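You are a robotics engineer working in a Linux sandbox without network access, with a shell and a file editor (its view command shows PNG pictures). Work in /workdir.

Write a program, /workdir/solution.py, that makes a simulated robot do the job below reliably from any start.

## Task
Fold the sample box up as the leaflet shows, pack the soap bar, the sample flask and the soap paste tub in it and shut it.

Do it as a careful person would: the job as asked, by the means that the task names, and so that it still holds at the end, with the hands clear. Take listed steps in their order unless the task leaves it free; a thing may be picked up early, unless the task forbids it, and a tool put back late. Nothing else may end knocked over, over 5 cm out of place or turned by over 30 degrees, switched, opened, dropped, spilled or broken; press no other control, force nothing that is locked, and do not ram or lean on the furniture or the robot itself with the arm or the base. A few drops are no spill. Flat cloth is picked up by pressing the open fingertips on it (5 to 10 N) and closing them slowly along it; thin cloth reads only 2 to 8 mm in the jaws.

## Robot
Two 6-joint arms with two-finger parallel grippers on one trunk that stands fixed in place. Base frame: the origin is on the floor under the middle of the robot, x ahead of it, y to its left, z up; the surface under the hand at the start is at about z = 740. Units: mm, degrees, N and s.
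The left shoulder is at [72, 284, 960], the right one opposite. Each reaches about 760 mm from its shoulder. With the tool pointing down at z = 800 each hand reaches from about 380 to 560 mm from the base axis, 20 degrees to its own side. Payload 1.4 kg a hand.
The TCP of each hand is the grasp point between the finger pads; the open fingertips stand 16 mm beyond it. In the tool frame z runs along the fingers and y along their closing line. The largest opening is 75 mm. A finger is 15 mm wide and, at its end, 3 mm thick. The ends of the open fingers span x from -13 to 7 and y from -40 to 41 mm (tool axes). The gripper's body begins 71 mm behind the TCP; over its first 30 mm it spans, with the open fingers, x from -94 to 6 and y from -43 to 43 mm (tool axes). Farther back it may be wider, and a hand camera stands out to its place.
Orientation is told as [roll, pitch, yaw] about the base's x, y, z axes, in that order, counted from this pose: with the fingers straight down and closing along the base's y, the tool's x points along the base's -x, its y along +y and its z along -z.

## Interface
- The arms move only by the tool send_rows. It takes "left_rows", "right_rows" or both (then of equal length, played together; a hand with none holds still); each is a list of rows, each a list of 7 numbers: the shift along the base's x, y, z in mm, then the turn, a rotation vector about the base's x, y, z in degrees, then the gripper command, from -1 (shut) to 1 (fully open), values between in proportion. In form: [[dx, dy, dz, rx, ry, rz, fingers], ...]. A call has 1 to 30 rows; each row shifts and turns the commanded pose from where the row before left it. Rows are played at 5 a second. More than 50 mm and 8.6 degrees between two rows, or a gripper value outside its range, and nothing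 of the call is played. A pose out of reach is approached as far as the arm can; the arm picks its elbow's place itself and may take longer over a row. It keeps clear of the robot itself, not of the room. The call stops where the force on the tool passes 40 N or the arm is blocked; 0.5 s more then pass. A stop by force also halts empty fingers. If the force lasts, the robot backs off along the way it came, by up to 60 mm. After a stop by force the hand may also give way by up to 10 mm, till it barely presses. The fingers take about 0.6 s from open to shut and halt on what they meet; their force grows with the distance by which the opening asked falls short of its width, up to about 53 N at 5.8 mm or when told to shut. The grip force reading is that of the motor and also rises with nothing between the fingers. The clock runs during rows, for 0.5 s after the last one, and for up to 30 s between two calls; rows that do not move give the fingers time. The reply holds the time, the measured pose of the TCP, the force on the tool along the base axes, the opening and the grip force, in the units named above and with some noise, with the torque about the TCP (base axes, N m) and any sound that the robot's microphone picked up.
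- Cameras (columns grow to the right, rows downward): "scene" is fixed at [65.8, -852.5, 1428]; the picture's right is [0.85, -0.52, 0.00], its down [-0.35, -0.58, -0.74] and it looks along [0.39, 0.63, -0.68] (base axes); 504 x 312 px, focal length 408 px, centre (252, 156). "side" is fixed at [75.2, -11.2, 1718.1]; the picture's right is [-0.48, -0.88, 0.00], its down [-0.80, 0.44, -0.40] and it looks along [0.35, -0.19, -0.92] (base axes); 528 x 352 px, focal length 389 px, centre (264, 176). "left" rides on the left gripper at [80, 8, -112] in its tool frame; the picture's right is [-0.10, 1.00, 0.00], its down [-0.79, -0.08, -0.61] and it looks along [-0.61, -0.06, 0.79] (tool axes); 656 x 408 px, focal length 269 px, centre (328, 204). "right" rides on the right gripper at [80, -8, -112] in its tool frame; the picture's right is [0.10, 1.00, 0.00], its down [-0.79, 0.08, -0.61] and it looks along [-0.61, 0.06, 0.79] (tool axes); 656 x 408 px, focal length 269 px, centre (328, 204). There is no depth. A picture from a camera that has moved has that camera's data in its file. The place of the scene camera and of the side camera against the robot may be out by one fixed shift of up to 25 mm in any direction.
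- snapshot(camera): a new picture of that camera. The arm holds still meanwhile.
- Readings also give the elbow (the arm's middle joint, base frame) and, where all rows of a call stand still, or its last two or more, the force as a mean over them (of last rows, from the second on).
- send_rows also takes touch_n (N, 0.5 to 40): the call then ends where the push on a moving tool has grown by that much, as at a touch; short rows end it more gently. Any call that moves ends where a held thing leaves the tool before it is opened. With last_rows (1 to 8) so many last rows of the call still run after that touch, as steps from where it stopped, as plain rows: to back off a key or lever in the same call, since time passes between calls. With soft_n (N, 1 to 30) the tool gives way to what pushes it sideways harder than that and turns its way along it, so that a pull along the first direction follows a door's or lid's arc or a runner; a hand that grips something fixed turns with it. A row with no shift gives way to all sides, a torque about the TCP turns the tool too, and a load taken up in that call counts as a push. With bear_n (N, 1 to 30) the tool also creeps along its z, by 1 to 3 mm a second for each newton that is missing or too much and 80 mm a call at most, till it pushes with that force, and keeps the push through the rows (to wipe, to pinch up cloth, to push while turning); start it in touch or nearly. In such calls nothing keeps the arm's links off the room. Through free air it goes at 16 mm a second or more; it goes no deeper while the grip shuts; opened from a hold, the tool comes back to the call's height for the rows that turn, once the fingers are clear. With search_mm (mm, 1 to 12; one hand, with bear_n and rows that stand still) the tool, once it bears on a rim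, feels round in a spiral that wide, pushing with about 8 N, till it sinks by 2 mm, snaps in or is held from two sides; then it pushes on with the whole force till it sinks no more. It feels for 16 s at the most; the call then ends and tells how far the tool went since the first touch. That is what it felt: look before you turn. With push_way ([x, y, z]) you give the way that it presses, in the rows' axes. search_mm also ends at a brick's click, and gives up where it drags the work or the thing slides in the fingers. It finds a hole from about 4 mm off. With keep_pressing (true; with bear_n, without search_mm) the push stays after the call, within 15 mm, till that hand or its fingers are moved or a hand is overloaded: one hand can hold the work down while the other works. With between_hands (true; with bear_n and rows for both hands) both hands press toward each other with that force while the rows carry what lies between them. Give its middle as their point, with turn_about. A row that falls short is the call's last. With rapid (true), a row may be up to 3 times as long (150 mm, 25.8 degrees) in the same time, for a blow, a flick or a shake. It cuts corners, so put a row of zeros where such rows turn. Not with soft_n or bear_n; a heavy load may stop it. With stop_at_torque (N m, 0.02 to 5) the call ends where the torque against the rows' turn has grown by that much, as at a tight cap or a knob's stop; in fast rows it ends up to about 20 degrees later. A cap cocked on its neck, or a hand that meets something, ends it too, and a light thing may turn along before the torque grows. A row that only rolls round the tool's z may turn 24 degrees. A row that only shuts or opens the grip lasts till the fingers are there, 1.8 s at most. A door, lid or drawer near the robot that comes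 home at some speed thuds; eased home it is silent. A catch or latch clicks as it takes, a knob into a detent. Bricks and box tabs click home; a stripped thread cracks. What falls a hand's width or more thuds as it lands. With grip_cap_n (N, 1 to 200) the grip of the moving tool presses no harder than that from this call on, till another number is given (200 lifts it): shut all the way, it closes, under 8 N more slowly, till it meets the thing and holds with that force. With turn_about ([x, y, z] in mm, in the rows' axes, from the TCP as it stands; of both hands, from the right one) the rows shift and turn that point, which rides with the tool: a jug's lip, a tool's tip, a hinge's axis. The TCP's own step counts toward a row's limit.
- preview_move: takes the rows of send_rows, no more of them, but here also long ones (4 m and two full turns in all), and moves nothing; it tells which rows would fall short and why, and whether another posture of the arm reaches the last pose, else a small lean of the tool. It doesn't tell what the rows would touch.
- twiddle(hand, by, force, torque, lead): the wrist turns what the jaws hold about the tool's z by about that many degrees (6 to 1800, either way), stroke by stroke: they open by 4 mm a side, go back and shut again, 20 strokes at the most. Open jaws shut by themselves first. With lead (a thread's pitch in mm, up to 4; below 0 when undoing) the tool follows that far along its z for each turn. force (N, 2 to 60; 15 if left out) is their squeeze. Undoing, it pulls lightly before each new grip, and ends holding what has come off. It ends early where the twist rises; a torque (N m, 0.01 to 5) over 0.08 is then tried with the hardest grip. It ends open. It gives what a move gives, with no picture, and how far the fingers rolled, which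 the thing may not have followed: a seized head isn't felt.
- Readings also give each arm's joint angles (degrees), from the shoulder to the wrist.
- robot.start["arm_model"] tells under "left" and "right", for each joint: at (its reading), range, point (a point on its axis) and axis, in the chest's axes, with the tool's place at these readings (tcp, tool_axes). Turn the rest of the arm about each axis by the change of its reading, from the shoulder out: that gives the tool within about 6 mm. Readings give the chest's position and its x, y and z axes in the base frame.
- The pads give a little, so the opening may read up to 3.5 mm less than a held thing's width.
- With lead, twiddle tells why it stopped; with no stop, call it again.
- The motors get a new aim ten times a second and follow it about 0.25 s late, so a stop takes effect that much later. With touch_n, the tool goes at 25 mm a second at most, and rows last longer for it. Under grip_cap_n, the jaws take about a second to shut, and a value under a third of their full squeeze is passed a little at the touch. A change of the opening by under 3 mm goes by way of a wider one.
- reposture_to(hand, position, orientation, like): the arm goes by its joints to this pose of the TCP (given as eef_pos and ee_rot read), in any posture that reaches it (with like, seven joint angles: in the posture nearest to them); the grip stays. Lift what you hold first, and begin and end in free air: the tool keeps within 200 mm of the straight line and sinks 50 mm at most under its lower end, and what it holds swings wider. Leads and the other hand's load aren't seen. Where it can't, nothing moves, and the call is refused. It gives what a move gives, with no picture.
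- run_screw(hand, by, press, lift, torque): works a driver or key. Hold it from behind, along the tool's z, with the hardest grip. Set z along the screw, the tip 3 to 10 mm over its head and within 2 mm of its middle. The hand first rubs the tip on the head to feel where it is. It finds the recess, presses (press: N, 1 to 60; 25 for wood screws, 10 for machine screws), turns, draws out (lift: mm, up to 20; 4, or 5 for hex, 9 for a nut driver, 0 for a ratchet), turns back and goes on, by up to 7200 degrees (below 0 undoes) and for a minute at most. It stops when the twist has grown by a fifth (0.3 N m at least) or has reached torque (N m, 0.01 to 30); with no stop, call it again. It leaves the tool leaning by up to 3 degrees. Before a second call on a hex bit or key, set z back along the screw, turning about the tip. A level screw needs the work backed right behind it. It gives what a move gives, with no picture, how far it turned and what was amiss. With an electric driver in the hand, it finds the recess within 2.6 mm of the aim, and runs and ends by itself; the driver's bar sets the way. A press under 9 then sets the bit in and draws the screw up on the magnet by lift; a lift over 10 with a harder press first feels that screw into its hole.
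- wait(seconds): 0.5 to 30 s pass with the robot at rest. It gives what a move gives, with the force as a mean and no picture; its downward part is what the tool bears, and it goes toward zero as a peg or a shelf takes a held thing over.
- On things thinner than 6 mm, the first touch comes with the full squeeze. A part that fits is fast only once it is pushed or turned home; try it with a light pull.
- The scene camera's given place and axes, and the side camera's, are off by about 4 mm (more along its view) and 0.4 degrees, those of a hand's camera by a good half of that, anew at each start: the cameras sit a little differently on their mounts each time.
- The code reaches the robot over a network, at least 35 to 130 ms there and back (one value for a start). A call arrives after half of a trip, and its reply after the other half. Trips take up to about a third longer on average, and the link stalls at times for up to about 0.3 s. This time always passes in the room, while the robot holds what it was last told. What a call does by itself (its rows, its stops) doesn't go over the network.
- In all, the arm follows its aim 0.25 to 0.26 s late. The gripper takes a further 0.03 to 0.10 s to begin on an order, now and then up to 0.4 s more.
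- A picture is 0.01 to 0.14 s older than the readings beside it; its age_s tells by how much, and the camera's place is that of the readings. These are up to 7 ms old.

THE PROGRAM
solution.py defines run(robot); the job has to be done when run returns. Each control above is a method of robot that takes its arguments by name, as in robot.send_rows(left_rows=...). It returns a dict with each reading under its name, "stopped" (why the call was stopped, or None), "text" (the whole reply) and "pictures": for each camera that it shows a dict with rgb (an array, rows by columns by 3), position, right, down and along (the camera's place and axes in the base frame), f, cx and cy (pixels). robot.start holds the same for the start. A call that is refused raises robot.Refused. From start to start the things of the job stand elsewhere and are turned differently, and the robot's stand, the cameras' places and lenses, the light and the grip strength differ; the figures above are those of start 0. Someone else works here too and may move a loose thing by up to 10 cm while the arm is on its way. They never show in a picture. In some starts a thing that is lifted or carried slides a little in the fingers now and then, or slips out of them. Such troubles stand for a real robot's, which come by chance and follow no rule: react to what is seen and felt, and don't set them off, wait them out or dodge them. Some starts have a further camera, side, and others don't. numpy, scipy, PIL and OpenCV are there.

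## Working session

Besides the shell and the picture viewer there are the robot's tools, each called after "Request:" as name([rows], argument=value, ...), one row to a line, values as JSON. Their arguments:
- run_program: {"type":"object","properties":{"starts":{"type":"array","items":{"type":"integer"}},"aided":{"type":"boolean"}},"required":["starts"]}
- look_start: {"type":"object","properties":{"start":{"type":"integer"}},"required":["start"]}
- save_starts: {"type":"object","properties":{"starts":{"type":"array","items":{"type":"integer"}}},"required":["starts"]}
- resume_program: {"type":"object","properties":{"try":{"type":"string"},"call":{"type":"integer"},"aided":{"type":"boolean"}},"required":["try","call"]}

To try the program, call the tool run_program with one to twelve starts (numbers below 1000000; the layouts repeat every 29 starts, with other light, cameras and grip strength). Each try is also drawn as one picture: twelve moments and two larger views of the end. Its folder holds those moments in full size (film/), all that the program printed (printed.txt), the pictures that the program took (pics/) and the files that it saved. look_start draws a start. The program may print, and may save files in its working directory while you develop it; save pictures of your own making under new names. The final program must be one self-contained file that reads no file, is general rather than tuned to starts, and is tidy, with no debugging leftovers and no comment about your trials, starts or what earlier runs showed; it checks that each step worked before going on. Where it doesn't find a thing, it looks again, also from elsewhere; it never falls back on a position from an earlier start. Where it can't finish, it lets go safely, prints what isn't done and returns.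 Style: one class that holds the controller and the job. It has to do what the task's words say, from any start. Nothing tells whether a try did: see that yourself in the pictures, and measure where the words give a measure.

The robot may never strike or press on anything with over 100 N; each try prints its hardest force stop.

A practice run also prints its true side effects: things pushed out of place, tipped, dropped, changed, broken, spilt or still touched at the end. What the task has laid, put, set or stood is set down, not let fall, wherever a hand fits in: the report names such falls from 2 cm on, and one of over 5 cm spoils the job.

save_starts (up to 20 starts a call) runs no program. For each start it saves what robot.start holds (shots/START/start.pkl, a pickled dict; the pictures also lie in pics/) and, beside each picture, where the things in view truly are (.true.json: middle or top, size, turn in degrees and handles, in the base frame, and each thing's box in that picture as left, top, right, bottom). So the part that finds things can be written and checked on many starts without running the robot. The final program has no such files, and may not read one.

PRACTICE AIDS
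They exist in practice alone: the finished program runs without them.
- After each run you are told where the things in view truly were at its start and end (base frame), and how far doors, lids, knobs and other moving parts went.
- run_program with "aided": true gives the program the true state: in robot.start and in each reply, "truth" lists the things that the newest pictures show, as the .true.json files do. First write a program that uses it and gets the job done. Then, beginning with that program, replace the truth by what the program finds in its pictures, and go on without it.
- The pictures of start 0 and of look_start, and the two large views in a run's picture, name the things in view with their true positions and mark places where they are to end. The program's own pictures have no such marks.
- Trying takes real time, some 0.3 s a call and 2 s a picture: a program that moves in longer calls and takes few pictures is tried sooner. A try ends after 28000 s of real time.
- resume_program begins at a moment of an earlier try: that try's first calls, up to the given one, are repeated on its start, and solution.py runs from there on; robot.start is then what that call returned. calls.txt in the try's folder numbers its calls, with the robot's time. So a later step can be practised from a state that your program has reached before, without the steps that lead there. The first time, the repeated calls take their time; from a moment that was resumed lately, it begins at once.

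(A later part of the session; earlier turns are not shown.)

```bash
cd /workdir; wc -l src/*.py; cat src/00_head.py src/05_strokes.py src/08_class.py
```

```text
   314 src/00_head.py
    67 src/03_vision.py
   174 src/04_box.py
    42 src/04s_samples.py
    84 src/05_strokes.py
     3 src/08_class.py
   158 src/10_motion.py
   197 src/20_calib.py
    96 src/25_track.py
   130 src/30_plan.py
   212 src/40_fold.py
    75 src/45_front.py
    93 src/47_pack.py
   105 src/48_lid.py
   153 src/60_job.py
     4 src/90_run.py
  1907 total
"""Folds the sample box, packs the three soap samples in it and shuts it."""
from collections import Counter
from contextlib import suppress
from functools import partial
from types import SimpleNamespace

import cv2
import numpy as np
from scipy.optimize import least_squares
from scipy.sparse.csgraph import dijkstra
from scipy.spatial import cKDTree
from scipy.spatial.transform import Rotation

HANDS = ("left", "right")
SIGN = {"left": 1, "right": -1}
OTHER = {"left": "right", "right": "left"}
EX, EY, EZ = np.eye(3)
DOWN = np.diag([-1.0, 1.0, -1.0, 1.0])
TABLE = 740.0
CARD = 2.8
TIP = 16.0
HOLD = 20.0
PRESS = 23.0
BITE = 14.0
FORK = 46.0
LONGEST_LEAD = 116.0
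FREE = np.zeros(3)
RAIL = np.array([-94.0, 0, -82])
STIFFNESS = np.array([80.0, 80, 80, 10, 10, 10])
FRICTION = np.array([0.43, 0.66, 0.88, 0.97, 0.78, 0.75])
LOAD_FRICTION = np.array([0, 0.073, 0, 0, 0, 0])
SAG = np.array([0, 0.025, 0.02, 0, 1.1, 0])
JOINT_RANGE = np.array([[-148, 173], [-88, 118], [2, 175], [-88, 88], [2, 178], [-118, 118]], float)
LINKS = ((20, 0, 0), (0, 0, 264), (245, 0, 60), (74, 0, 0), (0, 0, 0), (166.3 + TIP, 0, -44))
BODY = [(np.eye(4), (-50, -450, 790), (182, 450, 875)), (np.eye(4), (0, -45, 0), (105, 45, 1800)),
        (np.eye(4), (0, 240, 860), (120, 360, 1010)), (np.eye(4), (0, -360, 860), (120, -240, 1010))]
REST = np.array([-10.0, -12, 95, 80, 90, 0])
FINGER_BALLS = np.array([(-6, 12, -66, 13), (-45, 12, -68, 12), (-84, 12, -78, 12), (-2, 6, -38, 8), (-17, 5, -36, 7),
                         (-33, 5, -45, 7), (-22, 2, -26, 4), (-62, 8, -70, 10)], float)
HAND_BALLS = np.array([(x, y, -89, 14) for x in (-11, -47, -83) for y in (-32, 0, 32)]
                      + [(-44, 0, z, 30) for z in (-120, -150, -182)] + [(30, 0, -137, 12), (84, 0, -134, 22)], float)
ARM_BALLS = {1: np.array([(0, 0, z, 42) for z in (140, 200, 264)], float),
             2: np.array([(x, 0, 60, 36) for x in (60, 110, 155, 200, 245)], float),
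             3: np.array([(74, 0, 72, 40), (35, 0, 25, 32)], float)}

CELL, MAP = 7, 170
# The free part of the mat, from the middle of the leaflet; x points to the wall behind it.
MAT = np.array([(100, -545), (100, -210), (-96, -210), (-96, 210), (100, 210), (100, 535), (-450, 535), (-450, -545)], float)
# Each panel: its parent, the middle of its crease, the way it lies from there, its half length and its width.
PANELS = {
    "left side": ("floor", (-91.5, 0), 180, 78.2, 49), "right side": ("floor", (91.5, 0), 0, 78.2, 49),
    "left front ear": ("left side", (-115.8, -78.2), -90, 22.7, 58.8),
    "right front ear": ("right side", (115.8, -78.2), -90, 22.7, 58.8),
    "left back ear": ("left side", (-115.8, 78.2), 90, 22.7, 55.3),
    "right back ear": ("right side", (115.8, 78.2), 90, 22.7, 55.3),
    "front wall": ("floor", (0, -81.5), -90, 90.5, 49.1), "wall top": ("front wall", (0, -130.6), -90, 87, 6.8),
    "inner wall": ("wall top", (0, -137.4), -90, 87, 45.8), "back wall": ("floor", (0, 81.5), 90, 90.5, 49),
    "lid": ("back wall", (0, 130.5), 90, 87, 152.9), "lid flap": ("lid", (0, 283.4), 90, 80, 40.1),
    "left lid wing": ("lid", (-87, 207), 180, 69, 39), "right lid wing": ("lid", (87, 207), 0, 69, 39)}
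SIDES, EARS, WINGS = (tuple(name for name in PANELS if kind in name) for kind in ("side", "ear", "wing"))
FRONT = ("front wall", "wall top", "inner wall", "left front ear", "right front ear")
LID = ("back wall", "lid", "lid flap", "left lid wing", "right lid wing")
# Each sample: its size, the places across the box that it may take, and its place along the box.
SAMPLES = {"sample flask": ((100, 42, 21), (-18, 0, 18), 44), "soap bar": ((78, 50, 22), (-30, 30), -18),
           "soap paste tub": ((55, 55, 21), (-44, 44), -20)}
# The colours of each sample: a hue, how far it may be off, and the least saturation.
HUES = {"sample flask": ((210, 22, 0.5), (355, 12, 0.5)), "soap bar": ((130, 25, 0.45),), "soap paste tub": ((22, 11, 0.45),)}
# Half of the flat blank's outline, from the middle of its floor; the lid lies toward +y.
OUTLINE = np.array([
    (0, -183.2), (32.5, -183.2), (34.5, -186.2), (66.5, -186.2), (68.5, -183.2), (87, -183.2), (87, -138),
    (np.nan, np.nan), (93, -137), (129, -137), (138.5, -115), (138.5, -78.2), (140.5, -78.2), (140.5, 78.2),
    (138.5, 78.2), (138.5, 109), (128.7, 133.5), (93, 133.5), (np.nan, np.nan), (93.9, 137.9), (101.5, 142.7),
    (109, 150.7), (115, 159.3), (120.5, 169.5), (126, 183), (126, 261.4), (87, 276), (np.nan, np.nan),
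    (80.4, 283.4), (71, 323.5), (0, 323.5)])
BLANK = np.array([corner for corner in np.r_[OUTLINE, OUTLINE[::-1] * (-1, 1)] if np.isfinite(corner[0])], np.float32)
# Silhouette of one open finger as its hand's camera sees it, from the TCP in tool axes.
FINGER = np.array([
    (6, 61.4, -59.2), (6, 61.5, -51.7), (6, 52.1, -28.9), (6, 44.7, -11.2), (6, 40.1, 15), (6, 37.5, 15.6),
    (-5.2, 37.5, 16), (-19.1, 37.5, 0.2), (-35.7, 37.5, -25.2)])


def unit(v):
    v = np.asarray(v, float)
    return v / np.maximum(np.linalg.norm(v, axis=-1, keepdims=True), 1e-9)


def turn(axis, degrees):
    """Pose, or poses, turned about a unit axis through the origin."""
    x, y, z = axis
    cross = np.array([[0, -z, y, 0], [z, 0, -x, 0], [-y, x, 0, 0], [0, 0, 0, 0]])
    angle = np.radians(np.asarray(degrees, float))[..., None, None]
    return np.eye(4) + np.sin(angle) * cross + (1 - np.cos(angle)) * (cross @ cross)


def frame(rotation=np.eye(3), origin=(0, 0, 0)):
    pose = np.eye(4)
    pose[:3, :3], pose[:3, 3] = rotation[:3, :3], origin
    return pose


def shift(x, y, z):
    pose = np.tile(np.eye(4), np.broadcast(x, y, z).shape + (1, 1))
    pose[..., 0, 3], pose[..., 1, 3], pose[..., 2, 3] = x, y, z
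    return pose


def grid(*ranges):
    """All combinations of the ranges' values, as one flat array for each range."""
    return [part.ravel().astype(float) for part in np.meshgrid(*ranges, indexing="ij")]


COMPASS = turn(EZ, np.arange(5, 360, 10))[:, :3, 0]
ON_SOAP = shift(-22, -106, 23.5) @ turn(EX, 33)


def inverse(pose):
    return np.linalg.inv(pose)


def carry(pose, points):
    """A point or a row of points, taken along by a pose or by each of many poses."""
    points = np.asarray(points, float)
    origin = pose[..., :3, 3] if points.ndim == 1 else pose[..., None, :3, 3]
    return points @ np.swapaxes(pose[..., :3, :3], -1, -2) + origin


def gap(start, end):
    """Shift and rotation vector (degrees) that lead from one pose to another."""
    spin = Rotation.from_matrix(end[:3, :3] @ start[:3, :3].T).as_rotvec(degrees=True)
    return np.r_[end[:3, 3] - start[:3, 3], spin]


def nudge(pose, step):
    """The pose after a shift and a turn about its own origin."""
    angle = np.linalg.norm(step[3:])
    return frame(turn(unit(step[3:]), angle) @ pose, pose[:3, 3] + step[:3])


def on_table(x, y, yaw):
    return shift(x, y, TABLE) @ turn(EZ, yaw)


def heading(pose):
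    return np.degrees(np.arctan2(pose[1, 0], pose[0, 0]))


def joint_axes(hand):
    return -SIGN[hand] * EZ, EY, EY, EY, SIGN[hand] * EZ, -SIGN[hand] * EX


def links(hand, q):
    """Poses of an arm's six links, each from its joint, and last that of the fingertips."""
    pose, poses = shift(60, 300 * SIGN[hand], 960), []
    for axis, angle, link in zip(joint_axes(hand), np.moveaxis(q - (0, 0, 90, 0, 90, 0), -1, 0), LINKS):
        poses.append(pose @ turn(axis, angle))
        pose = poses[-1] @ shift(*link)
    return poses + [pose @ turn(EY, 90)]


def forward(hand, q):
    return links(hand, q)[-1]


def joints_for(hand, pose):
    """Joint angles for fingertip poses; out of reach, the elbow comes out under its range."""
    side = SIGN[hand]
    x, y, z = np.moveaxis(carry(pose, (-44, 0, -166.3 - TIP)) - (60, 300 * side, 960), -1, 0)
    yaw = np.arctan2(y, x)
    local = turn(EZ, -np.degrees(yaw)) @ pose
    pitch = (np.arctan2(-local[..., 2, 2], local[..., 0, 2]) + np.pi / 2) % (2 * np.pi) - np.pi / 2
    swing = np.arcsin(np.clip(local[..., 1, 2], -1, 1))
    out, up = np.hypot(x, y) - 20 - 74 * np.cos(pitch), z + 74 * np.sin(pitch)
    upper, fore = 264.0, np.hypot(245, 60)
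    cosine = (out ** 2 + up ** 2 - upper ** 2 - fore ** 2) / (2 * upper * fore)
    bend = np.arccos(np.clip(cosine, -1, 1)) - np.arccosh(np.maximum(cosine, 1))
    shoulder = np.arctan2(out, up) - np.arctan2(fore * np.sin(bend), upper + fore * np.cos(bend))
    elbow = bend + np.arctan2(60, 245)
    rest = turn(EZ, -np.degrees(swing)) @ turn(EY, -np.degrees(pitch)) @ local
    return np.degrees(np.stack([-side * yaw, shoulder, elbow, pitch - shoulder - elbow + np.pi / 2,
                                np.pi / 2 + side * swing, -side * np.arctan2(rest[..., 2, 1], rest[..., 1, 1])], -1))


def leeway(q):
    """Degrees left to the nearest joint limit or to the stretched elbow."""
    return np.minimum(np.minimum(q - JOINT_RANGE[:, 0], JOINT_RANGE[:, 1] - q).min(-1), (q[..., 2] - 24) / 2)


def joint_torque(hand, poses, point, force):
    """Torque in N m on each joint from a force at a point."""
    return np.stack([(np.cross(pose[..., :3, :3] @ axis, point - pose[..., :3, 3]) * force).sum(-1)
                     for pose, axis in zip(poses, joint_axes(hand))], -1) / 1000


def lead_for(hand, q, force, at=FREE):
    """How far the command has to lead the joints to push with a force, and the share of it that they are given."""
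    poses = links(hand, q)
    lead = np.degrees(joint_torque(hand, poses, carry(poses[6], at), force) / STIFFNESS)
    share = LONGEST_LEAD / np.maximum(np.linalg.norm(carry(forward(hand, q + lead) - poses[6], -TIP * EZ), axis=-1), LONGEST_LEAD)
    return lead * share[..., None], share


def weight_torque(hand, q):
    """Rough torque of the arm's own weight on each joint."""
    poses = links(hand, q)
    points = np.array(poses)[:, :3, 3]
    centres = (points[1] + points[2]) / 2, (points[2] + points[3]) / 2, points[4], points[4] + 70 * poses[6][:3, 2]
    return sum(joint_torque(hand, poses, centre, -weight * EZ) * (np.arange(6) <= link)
               for link, centre, weight in zip((1, 2, 3, 4), centres, (13.7, 9.8, 7.8, 6.9)))


def hand_balls(tip, width):
    """Balls (centre, radius) that cover a gripper and its camera, but for the ends of the fingers."""
    fingers = [carry(tip @ shift(0, side * width / 2, 0), FINGER_BALLS[:, :3] * (1, side, 1)) for side in (1, -1)]
    return (np.concatenate(fingers + [carry(tip, HAND_BALLS[:, :3])], -2),
            np.r_[FINGER_BALLS[:, 3], FINGER_BALLS[:, 3], HAND_BALLS[:, 3]])


def tip_balls(tip, width):
    """Balls that cover the ends of the fingers."""
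    ends = [carry(tip @ shift(0, side * (width / 2 + 1), 0), [(2, 0, -4), (-5, 0, -6), (2, 0, -16), (-14, 0, -16)]) for side in (1, -1)]
    return np.concatenate(ends, -2), np.full(8, 4)


def arm_balls(hand, q, width):
    poses = links(hand, q)
    parts = [hand_balls(poses[6], width)] + [(carry(poses[link], balls[:, :3]), balls[:, 3]) for link, balls in ARM_BALLS.items()]
    return np.concatenate([centres for centres, _ in parts], -2), np.concatenate([radii for _, radii in parts])


def block_distance(points, block):
    """Distance of points from a block, given as its pose with its lowest and highest corner."""
    pose, low, high = block
    local = (points - pose[:3, 3]) @ pose[:3, :3]
    beyond = np.maximum(low - local, local - high)
    return np.linalg.norm(np.maximum(beyond, 0), axis=-1) + np.minimum(beyond.max(-1), 0)


def sample_block(name, pose):
    return pose, *np.outer((-0.5, 0.5), SAMPLES[name][0])


def clearance(balls, blocks):
    """Least distance between a set of balls, or each of many sets, and some blocks."""
    centres, radii = balls
    return np.min([(block_distance(centres, block) - radii).min(-1) for block in blocks], 0, initial=999)


def ball_distance(balls, others):
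    """Least distance between each set of balls and one other set."""
    (centres, radii), (points, sizes) = balls, others
    squares = (centres ** 2).sum(-1)[..., None] - 2 * centres @ points.T + (points ** 2).sum(-1)
    return (np.sqrt(np.abs(squares)) - radii[:, None] - sizes).min((-1, -2))


def tightness(spare, ample):
    """What it costs to have less room to spare than is ample."""
    return 4 * np.clip(1 - spare / ample, 0, 1) ** 3 + 99 * (spare < 0)


def flat_crease(name):
    """A crease's frame on the flat blank: x along it, y toward its panel, z up."""
    _, middle, way, _, _ = PANELS[name]
    return shift(*middle, CARD / 2) @ turn(EZ, way - 90)


def rest_angle(bend):
    """The angle to which a crease springs back after it was bent so far."""
    return 0.6 * bend - 1


def folded(angles):
    """For each panel, the pose that takes it from the flat blank to where the folds put it."""
    poses = {"floor": np.eye(4)}
    for name, (parent, *_) in PANELS.items():
        poses[name] = poses[parent] @ flat_crease(name) @ turn(EX, angles[name]) @ inverse(flat_crease(name))
    return poses


def project(view, camera, points):
    """Pixels of points as a camera at the given pose sees them."""
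    local = (points - camera[:3, 3]) @ camera[:3, :3]
    return local[..., :2] / np.maximum(local[..., 2:], 1) * view["f"] + (view["cx"] - 0.5, view["cy"] - 0.5)


def unproject(view, camera, pixels, height):
    """Points at a height that the pixels show."""
    flat = (np.asarray(pixels, float) - (view["cx"] - 0.5, view["cy"] - 0.5)) / view["f"]
    rays = flat @ camera[:3, :2].T + camera[:3, 2]
    return camera[:3, 3] + rays * (height - camera[2, 3]) / np.minimum(rays[..., 2:], -1e-3)


def sample(image, pixels, outside=np.nan):
    grid = np.asarray(pixels, np.float32).reshape(-1, pixels.shape[-2], 2)
    values = cv2.remap(image, grid, None, cv2.INTER_LINEAR, borderValue=(outside,) * 3)
    return values.reshape(pixels.shape[:-1] + image.shape[2:])


def edge_points(corners, spacing):
    """Points along the lines that join some corners on the blank's upper face, each with its outward normal."""
    points = []
    for a, b in zip(corners, corners[1:]):
        length = np.linalg.norm(b - a)
        if length > 6:
            way, count = (b - a) / length, max(1, int(length / spacing))
            for along in (np.arange(count) + 0.5) / count * (length - 2) + 1:
                points.append([(*(a + along * way), CARD), (way[1], -way[0], 0)])
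    return np.array(points)


def outline_points(spacing):
    half = edge_points(OUTLINE, spacing)
    return np.r_[half, half * (-1, 1, 1)]


def make_stroke(bases, base_costs, grips, keys, touches=(), alone=0):
    """What a hand has to do: for one base and one grip, its fingertips pass base @ key @ grip for all keys.

    A key is a pose, an opening and a push in the base's axes; grips come with their costs, and may change from key to key.
    At the last keys, as many as alone says, the other hand is no longer in the way.
    """
    poses, widths, pushes = (np.array(part, float) for part in zip(*keys))
    return SimpleNamespace(bases=np.array(bases), base_costs=np.array(base_costs), grips=grips[0].reshape(len(grips[0]), -1, 4, 4),
                           grip_costs=grips[1], keys=poses, widths=widths, pushes=pushes, touches=touches, shared=np.arange(len(keys)) < len(keys) - alone)


def jaw_grips(pitches=range(-40, 41, 10)):
    """Hands that point down and close along y, pitched about that line."""
    pitch, flip = grid(pitches, (0, 180))
    return shift(0, 0, 5.5 * np.abs(np.sin(np.radians(pitch)))) @ turn(EY, pitch) @ turn(EZ, flip) @ DOWN, (pitch / 30) ** 2


def sample_grips(size, askew):
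    """Jaws across a sample, from the middle of its underside; askew, also off its middle and off its axes."""
    spare = (size[0] - size[1]) / 2.5
    yaws = range(0, 180, 15) if not spare else (-30, -15, 0, 15, 30) if askew else (0,)
    x, yaw, roll, pitch, flip = grid(np.unique((-spare * askew, 0, spare * askew)), yaws, (-10, 0, 10), range(-50, 51, 10), (0, 180))
    grips = shift(x, 0, 12 + 0.55 * np.abs(roll)) @ turn(EZ, yaw) @ turn(EX, roll) @ turn(EY, pitch) @ turn(EZ, flip) @ DOWN
    return grips @ shift(0, 0, 7), (pitch / 45) ** 2 + (roll / 9) ** 2 + (x / 20) ** 2 + (yaw / 20) ** 2 * (spare > 0)


def stick_grips(leans, yaws=range(0, 360, 45)):
    """Shut hands that point down or lean in any direction."""
    lean, way, yaw = grid(leans, range(0, 360, 30), yaws)
    keep = (lean > 0) | (way == 0)
    return (turn(EZ, way) @ turn(EY, lean) @ turn(EZ, yaw - way) @ DOWN)[keep], (lean[keep] / 40) ** 2


def tip_corner(pose, direction):
    """The corner of the shut fingertips that stands out farthest in a direction."""
    return pose[..., :3, 3] + (pose[..., :3, :3] * (np.clip(5 * (direction @ pose[..., :3, :3]), -1, 1) * (5.5, 3, 0))[..., None, :]).sum(-1)


def on_corner(grips):
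    return shift(*-tip_corner(grips, -EZ).T) @ grips


def floor_hold():
    """Pressing the shut fingertips on the floor of the box."""
    x, y = grid((-45, 0, 45), (0, 35))
    grips, costs = stick_grips((0, 20, 40, 55), range(0, 360, 60))
    return make_stroke(shift(x, y, CARD), (x / 100) ** 2, (on_corner(grips), costs), [(np.eye(4), 0, -HOLD * EZ)])


def lift_pose(tilt, width, height=0):
    """Jaws across a panel, tilted about the fingertip that stands in its crease."""
    return shift(0, 0, height) @ turn(EX, tilt) @ shift(0, width / 2, 0)


def ajar_width(angle):
    """The opening at which upright jaws hold a panel at an angle."""
    return 2 + BITE / np.tan(np.radians(np.clip(angle, 15, 90)))


def pinch_pose(length, width):
    """Upright jaws that hold a panel between a pad on its edge and a fingertip on its face."""
    angle = np.arctan2(BITE, max(width - 2, 0))
    return shift(0, length * np.cos(angle) + (CARD - max(width, CARD)) / 2, max(1, length * np.sin(angle) - BITE))


def view_stroke(target, distances, width=75):
    """Holding the hand's camera on a point of the box."""
    grips, _ = stick_grips((0, 20, 40), range(0, 360, 30))
    distances = np.array(distances, float)
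    grips = grips[:, None] @ shift(0.42 * distances - 80, 0, 128 - 0.91 * distances)
    grips = grips.reshape(-1, 4, 4)
    costs = 5 * (1 + grips[:, 2, :3] @ (-0.42, 0, 0.91))
    high = grips[:, 2, 3] + target[2] - width / 2 * np.abs(grips[:, 2, 1]) > 45
    return make_stroke([shift(*target)], [0], (grips[high], costs[high]), [(np.eye(4), width, FREE)])


def furniture(table, margin):
    """The leaflet, two walls and the things on the next table, as blocks."""
    board = table @ shift(-96, 0, 0) @ turn(EY, 36)
    blocks = [(board, (0, -212, 0), (20, 212, 330)), (board, (0, -170, 0), (200, 170, 330)), (table, (100, -999, -700), (999, 999, 999)),
              (table, (-999, 535, -700), (999, 999, 999)), (table, (-380, -999, -700), (999, -565, 170))]
    return [(pose, np.subtract(low, margin), np.add(high, margin)) for pose, low, high in blocks]


class BoxPacker:
    """The controller of both arms and the job that they do."""
```

```bash
cd /workdir; cat src/10_motion.py src/30_plan.py
```

```text
    def __init__(self, robot):
        self.robot = robot
        self.reading = robot.start
        self.box = None
        self.sightings = []
        self.angles = dict.fromkeys(PANELS, 0.0)
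        self.room = []
        self.items = {}
        self.overbent = {}
        self.clicks = 0
        self.locked = False
        self.whites = {}
        self.scene_shift = np.zeros(3)
        self.variant = 0
        self.arms = {}
        for hand in HANDS:
            side = SIGN[hand]
            right = unit((-0.0975 * side, 0.9952, 0))
            down = unit(np.cross((-0.6091, -0.0597 * side, 0.7908), right))
            q = self.read_joints(hand)
            self.arms[hand] = SimpleNamespace(
                sent=self.read_pose(hand), aim=q, width=self.reading[hand + "_width"], way=np.zeros(6),
                trim=np.zeros(6), push=np.zeros(6), last=q, play=np.zeros(6), error=np.zeros(22), stand=np.eye(4), load=np.zeros((0, 3)),
                mount=frame(np.c_[right, down, np.cross(right, down)], (79.6, 7.8 * side, -112.1 - TIP)))

    # ---- the arms

    def read_pose(self, hand):
        rotation = Rotation.from_euler("xyz", self.reading[hand + "_ee_rot"], degrees=True).as_matrix()
        return frame(rotation, self.reading[hand + "_eef_pos"]) @ DOWN

    def read_joints(self, hand):
        return joints_for(hand, self.read_pose(hand) @ shift(0, 0, TIP))

    @staticmethod
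    def error_terms(hand, q, play):
        """How an arm's zero errors, give under weight and play enter its true joint angles."""
        load = weight_torque(hand, q) - (0, 9, 5, 0, 0, 0)
        return np.c_[np.eye(6), np.diag(load)[:, 1:5], -np.diag(play)]

    def true_joints(self, hand):
        arm, q = self.arms[hand], self.read_joints(hand)
        return q + self.error_terms(hand, q, arm.play) @ arm.error[:16]

    def tip(self, hand):
        """Where the fingertips truly are."""
        return self.pose_at(hand, self.true_joints(hand))

    def aim(self, hand):
        """Where the fingertips were last sent."""
        return self.pose_at(hand, self.arms[hand].aim)

    def pose_at(self, hand, q):
        return self.arms[hand].stand @ forward(hand, q)

    def joints(self, hand, pose):
        return joints_for(hand, inverse(self.arms[hand].stand) @ pose)

    def row(self, hand, q, width, push):
        """The row that brings the true joints to q, leading each joint by its friction."""
        arm = self.arms[hand]
        arm.way = np.clip(arm.way + (q - arm.aim) / 0.2, -1, 1)
        arm.trim = arm.trim * np.exp(-np.abs(q - arm.aim) / 3)
        arm.aim, arm.width, arm.push = q, width, push
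        weight = weight_torque(hand, q)
        lead = lead_for(hand, q, push[:3], push[3:])[0] + (FRICTION + LOAD_FRICTION * weight) * arm.way - SAG * weight + arm.trim
        motor = q - self.error_terms(hand, q - arm.error[:6], arm.way) @ arm.error[:16] + lead
        motor = np.clip(motor, JOINT_RANGE[:, 0] + (1, 1, 18, 1, 1, 1), JOINT_RANGE[:, 1] - 1)
        pose = forward(hand, motor) @ shift(0, 0, -TIP)
        step = gap(arm.sent, pose)
        step /= max(1, np.linalg.norm(step[:3]) / 49.5, np.linalg.norm(step[3:]) / 8.5)
        arm.sent = nudge(arm.sent, step)
        return [*map(float, step), float(np.clip(width / 37.5 - 1, -1, 1))]

    def play(self, tracks, **options):
        """Plays lists of (joints, opening), one entry a row, for one hand or both together."""
        count = max(map(len, tracks.values()))
        for first in range(0, count, 30):
            rows = {hand + "_rows": [self.row(hand, *track[min(i, len(track) - 1)])
                                     for i in range(first, min(first + 30, count))]
                    for hand, track in tracks.items()}
            self.note(self.robot.send_rows(**rows, **options))
            if self.reading["stopped"] or "hand out of reach" in self.reading["text"]:
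                self.recover(tracks)
                return False
        return True

    def recover(self, halted):
        """Gives both arms a known command again after a stop; a hand that held still presses on as before."""
        for hand, arm in self.arms.items():
            arm.sent = self.read_pose(hand)
            try:
                self.note(self.robot.reposture_to(hand=hand, position=list(self.reading[hand + "_eef_pos"]),
                                                  orientation=list(self.reading[hand + "_ee_rot"])))
            except self.robot.Refused:
                pass
        for hand, arm in self.arms.items():
            push, arm.push = arm.push, np.zeros(6)
            arm.aim, arm.way = self.true_joints(hand), np.zeros(6)
            if hand not in halted and push[:3].any():
                self.move(hand, push=push[:3])

    def note(self, reading):
        self.reading = reading
        self.clicks += sum(line.count("click") for line in reading["text"].splitlines() if "heard" in line)
        for hand, arm in self.arms.items():
            q = self.read_joints(hand)
            moved = np.abs(q - arm.last) > 0.15
            arm.play = np.clip(arm.play + moved * (q - arm.last) / 0.2, -1, 1)
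            arm.last = np.where(moved, q, arm.last)

    def track(self, hand, poses, width=None, speed=60, push=(0, 0, 0), at=FREE):
        """Rows along straight lines through fingertip poses, at a speed in mm a second.

        The push (N, at a place in the tool's axes) builds up evenly on the way.
        """
        arm = self.arms[hand]
        width, push = arm.width if width is None else width, np.r_[push, at]
        poses = [self.aim(hand), *poses]
        steps = [gap(a, b) for a, b in zip(poses, poses[1:])]
        times = np.cumsum([0] + [max(np.linalg.norm(s[:3]) * 5 / speed, np.linalg.norm(s[3:]) / min(6, speed / 8), 1e-3)
                                 for s in steps])
        count = np.ceil(max(times[-1], np.linalg.norm((push - arm.push)[:3]) / 4))
        rows = []
        for part in np.arange(1, count + 1) / count:
            i = min(np.searchsorted(times, part * times[-1]) - 1, len(steps) - 1)
            pose = nudge(poses[i], steps[i] * (part * times[-1] - times[i]) / (times[i + 1] - times[i]))
            rows.append((self.joints(hand, pose), width, arm.push + part * (push - arm.push)))
        return rows

    def move(self, hand, *poses, width=None, speed=60, push=(0, 0, 0), at=FREE, **options):
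        return self.play({hand: self.track(hand, poses or [self.aim(hand)], width, speed, push, at)}, **options)

    def swing(self, hand, stops, width):
        """Takes an arm through sets of joint angles by turning all joints evenly."""
        arm, rows = self.arms[hand], []
        for start, end in zip([arm.aim, *stops], stops):
            fine = forward(hand, np.linspace(start, end, 6))
            steps = np.array([gap(a, b) for a, b in zip(fine, fine[1:])])
            count = 5 * max(np.linalg.norm(steps[:, :3], axis=1).max() / 32, np.linalg.norm(steps[:, 3:], axis=1).max() / 7.5)
            rows += [*np.linspace(start, end, int(count) + 2)[1:], end]
        return self.play({hand: [(q, width, np.zeros(6)) for q in rows]})

    def grip(self, hand, width, **options):
        self.play({hand: [(self.arms[hand].aim, width, self.arms[hand].push)]}, **options)

    def settle(self, hand, within=1.0, tries=3):
        """Trims the command, in free air, till the fingertips rest on their aim."""
        arm = self.arms[hand]
        for _ in range(tries):
            if np.linalg.norm(gap(self.tip(hand), self.aim(hand))[:3]) < within:
                break
            miss = arm.aim - self.true_joints(hand)
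            back = miss * np.sign(arm.way) < -0.1
            arm.trim = np.where(back, -0.15 * np.sign(miss), np.clip(arm.trim + 0.8 * miss, -3, 3))
            arm.way = np.where(np.abs(miss) > 0.1, np.sign(miss), arm.way)
            self.play({hand: [(arm.aim, arm.width, arm.push)] * 2})

    # ---- planning

    def crease(self, name):
        """A crease's frame in the box, as the panels now stand."""
        return folded(self.angles)[PANELS[name][0]] @ flat_crease(name)

    def edge(self, name):
        """The middle of a panel's far edge, in the box."""
        return carry(self.crease(name) @ turn(EX, self.angles[name]), PANELS[name][4] * EY)

    def loose_blocks(self, box, but=(), over=12):
        """The raised panels and the samples, as blocks."""
        poses, blocks = folded(self.angles), []
        for name, (_, _, _, half, width) in PANELS.items():
            pose = poses[name] @ flat_crease(name)
            if name not in but and max(pose[2, 3], carry(pose, width * EY)[2]) > over:
                blocks.append((box @ pose, (-half, 0, -CARD / 2), (half, width, CARD / 2)))
        for name, pose in self.items.items():
            if name not in but:
                blocks.append(sample_block(name, box @ inverse(self.box) @ pose if self.is_inside(name) else pose))
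        return blocks

    def room_left(self, balls, blocks):
        """Room between an arm and the robot's body, the furniture and some more blocks."""
        return np.minimum(clearance(balls, BODY + self.room + blocks), (balls[0][..., 2] - balls[1]).min(-1) - TABLE)

    def ways_for(self, hand, stroke, box):
        """The ways in which a hand can do a stroke, the best first."""
        poses = box @ stroke.bases[:, None, None] @ stroke.keys @ stroke.grips
        q = self.joints(hand, poses)
        free = leeway(q).min(-1) * (np.abs(np.diff(q, axis=-2)).max((-1, -2), initial=0) < 110)
        base, grip = np.nonzero(free > 2)
        if not len(base):
            return []
        q, poses = q[base, grip], poses[base, grip]
        pushing = np.any(stroke.pushes, 1)
        lead, share = lead_for(hand, q[:, pushing], carry(box @ stroke.bases[base] * (1, 1, 1, 0), stroke.pushes[pushing]))
        every = np.concatenate([q, q[:, pushing] + lead], 1)
        free = np.minimum(free[base, grip], leeway(every).min(-1) + 3)
        centres, radii = arm_balls(hand, every, np.r_[stroke.widths, stroke.widths[pushing]])
        inside = (inverse(self.table) @ poses)[..., 0, 3] - MAT[:, 0].min() - stroke.widths / 2 - 6
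        blocks = self.loose_blocks(box, stroke.touches)
        room = np.min([self.room_left((centres[:, :len(pushing)], radii), blocks).min(-1),
                       clearance((centres, radii), BODY).min(-1) + 4,
                       clearance(tip_balls(poses, stroke.widths), self.room + self.loose_blocks(box, (*PANELS, *stroke.touches))).min(-1) * 2 + 8,
                       inside.min(-1, where=stroke.pushes[:, 2] < -9, initial=99)], 0)
        cost = (stroke.base_costs[base] + stroke.grip_costs[grip] + 4 * (1 - share).sum(-1)
                + tightness(free - 2, 13) + tightness(room - 1, 19)
                + 0.35 * np.sin(self.variant * np.array([2.4 * base + SIGN[hand], 1.7 * grip])).sum(0))
        shared = np.r_[stroke.shared, stroke.shared[pushing]]
        large = centres[:, shared][:, :, radii > 7].reshape(len(q), -1, 3).astype(np.float32)
        sizes = np.tile(radii[radii > 7], shared.sum()).astype(np.float32)
        return [SimpleNamespace(hand=hand, base=stroke.bases[base[i]], grip=stroke.grips[grip[i], 0], cost=cost[i], q=q[i],
                                last_grip=stroke.grips[grip[i], -1], balls=(large[i], sizes))
                for i in np.argsort(cost) if cost[i] < 99]

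    def plan(self, stroke, box, second=None, under=99):
        """The best way to do a stroke; with a second stroke, the other hand's way to do that is its hold."""
        best = None
        for hand in HANDS:
            ways = [way for way in self.ways_for(hand, stroke, box) if way.cost < under]
            if ways and not second:
                best, under = ways[0], ways[0].cost
            holds = self.ways_for(OTHER[hand], second, box) if ways and second else []
            for way in ways[:4] + ways[4:40:4]:
                for first in range(0, len(holds), 30):
                    some = holds[first:first + 30]
                    if way.cost + some[0].cost >= under:
                        break
                    apart = ball_distance((np.array([hold.balls[0] for hold in some]), some[0].balls[1]), way.balls)
                    costs = way.cost + np.array([hold.cost for hold in some]) + tightness(apart - 22, 40)
                    if costs.min() < under:
                        under = costs.min()
                        best = SimpleNamespace(**{**vars(way), "cost": under, "hold": some[costs.argmin()]})
        return best

    def card_points(self):
        """Points along the edges of all panels as they now stand, in the box."""
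        poses = folded(self.angles)
        x, y = grid((-1, -0.5, 0, 0.5, 1), (0.4, 1))
        return np.concatenate([carry(poses[name] @ flat_crease(name), np.c_[x * half, y * width, 0 * x])
                               for name, (_, _, _, half, width) in PANELS.items()])

    def box_routes(self):
        """Routes along which the box can be slid, the shortest first; a sample in the way makes a route longer."""
        x, y, yaw = grid(range(-375, -170, 20), range(-330, 250, 30), range(-180, 180, 10))
        boxes = self.table @ shift(x, y, 0) @ turn(EZ, yaw)
        blocks = [BODY[1], (np.eye(4), (-60, -460, TABLE + 57), (180, 460, 1100))] + self.room
        support = carry(inverse(self.table) @ boxes, [(0, 0, 0), (0, 70, 0)])[..., 0] - MAT[:, 0].min() > (70, 34)
        boxes = np.array([self.box, *boxes[(clearance((carry(boxes, self.card_points()), 0), blocks) > 4) & support.all(-1)]])
        samples = self.loose_blocks(self.box, (*PANELS, *filter(self.is_inside, self.items)))
        tolls = sum((clearance((carry(boxes, self.card_points()), 0), [block]) < 8 for block in samples), np.full(len(boxes), 0.5))
        tree = cKDTree(np.c_[carry(boxes, 70 * EY), 180 * boxes[:, :2, 0]])
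        lengths, before = dijkstra(tree.sparse_distance_matrix(tree, 62).multiply(tolls).tocsr(), indices=0, return_predecessors=True)
        routes = {0: []}
        for i in np.argsort(lengths, kind="stable")[1:np.isfinite(lengths).sum()]:
            routes[i] = routes[before[i]] + [boxes[i]]
            yield routes[i]

    def travel(self, hand, goal, width=None):
        """Takes an arm to joint angles on a way round all that is known to be there."""
        arm, other = self.arms[hand], self.arms[OTHER[hand]]
        width = arm.width if width is None else width
        blocks = self.loose_blocks(self.box) if self.box is not None else []
        others = arm_balls(OTHER[hand], other.aim, other.width)

        def room(q):
            tip, opening = forward(hand, q), max(width, arm.width, self.reading[hand + "_width"])
            (centres, radii), (ends, sizes) = arm_balls(hand, q, opening), tip_balls(tip, opening)
            balls = np.concatenate([centres, ends, carry(tip, arm.load)], -2), np.r_[radii, sizes + 4, np.full(len(arm.load), 22)]
            return np.minimum(self.room_left(balls, blocks), ball_distance(balls, others) - 10)

        def length(starts, ends):
            q = np.linspace(*np.broadcast_arrays(starts, ends), 16)
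            spare = np.min([room(end) - 3 + np.abs(q - end).max(-1) / 3 for end in (arm.aim, goal)], 0)
            lack = np.maximum(np.minimum(spare, 22) - room(q), 0).max(0)
            return np.linalg.norm((q[-1] - q[0]) * (1, 1, 1, 0.6, 0.6, 0.4), axis=-1) + 100 * lack

        stops = [goal]
        if length(arm.aim, goal) > np.linalg.norm(goal - arm.aim) + 1:
            part, up, back = grid((0, 0.3, 0.7, 1), (40, 100, 170, 240), (0, 0.5))
            between = arm.aim + np.outer(part, goal - arm.aim)
            nodes = joints_for(hand, shift(0, 0, up) @ forward(hand, between + np.outer(back, (0, 1, 1, 1, 1, 0)) * (REST - between)))
            nodes = np.clip(nodes, JOINT_RANGE[:, 0] + (5, 5, 35, 5, 5, 5), JOINT_RANGE[:, 1] - 5)
            first, last = length(arm.aim, nodes), length(nodes, goal)
            a, b = np.array(grid(np.argsort(first)[:12], np.argsort(last)[:12]), int)
            best = np.argmin(first[a] + length(nodes[a], nodes[b]) + last[b])
            stops = [nodes[a[best]], nodes[b[best]], goal]
        return self.swing(hand, stops, width)
```

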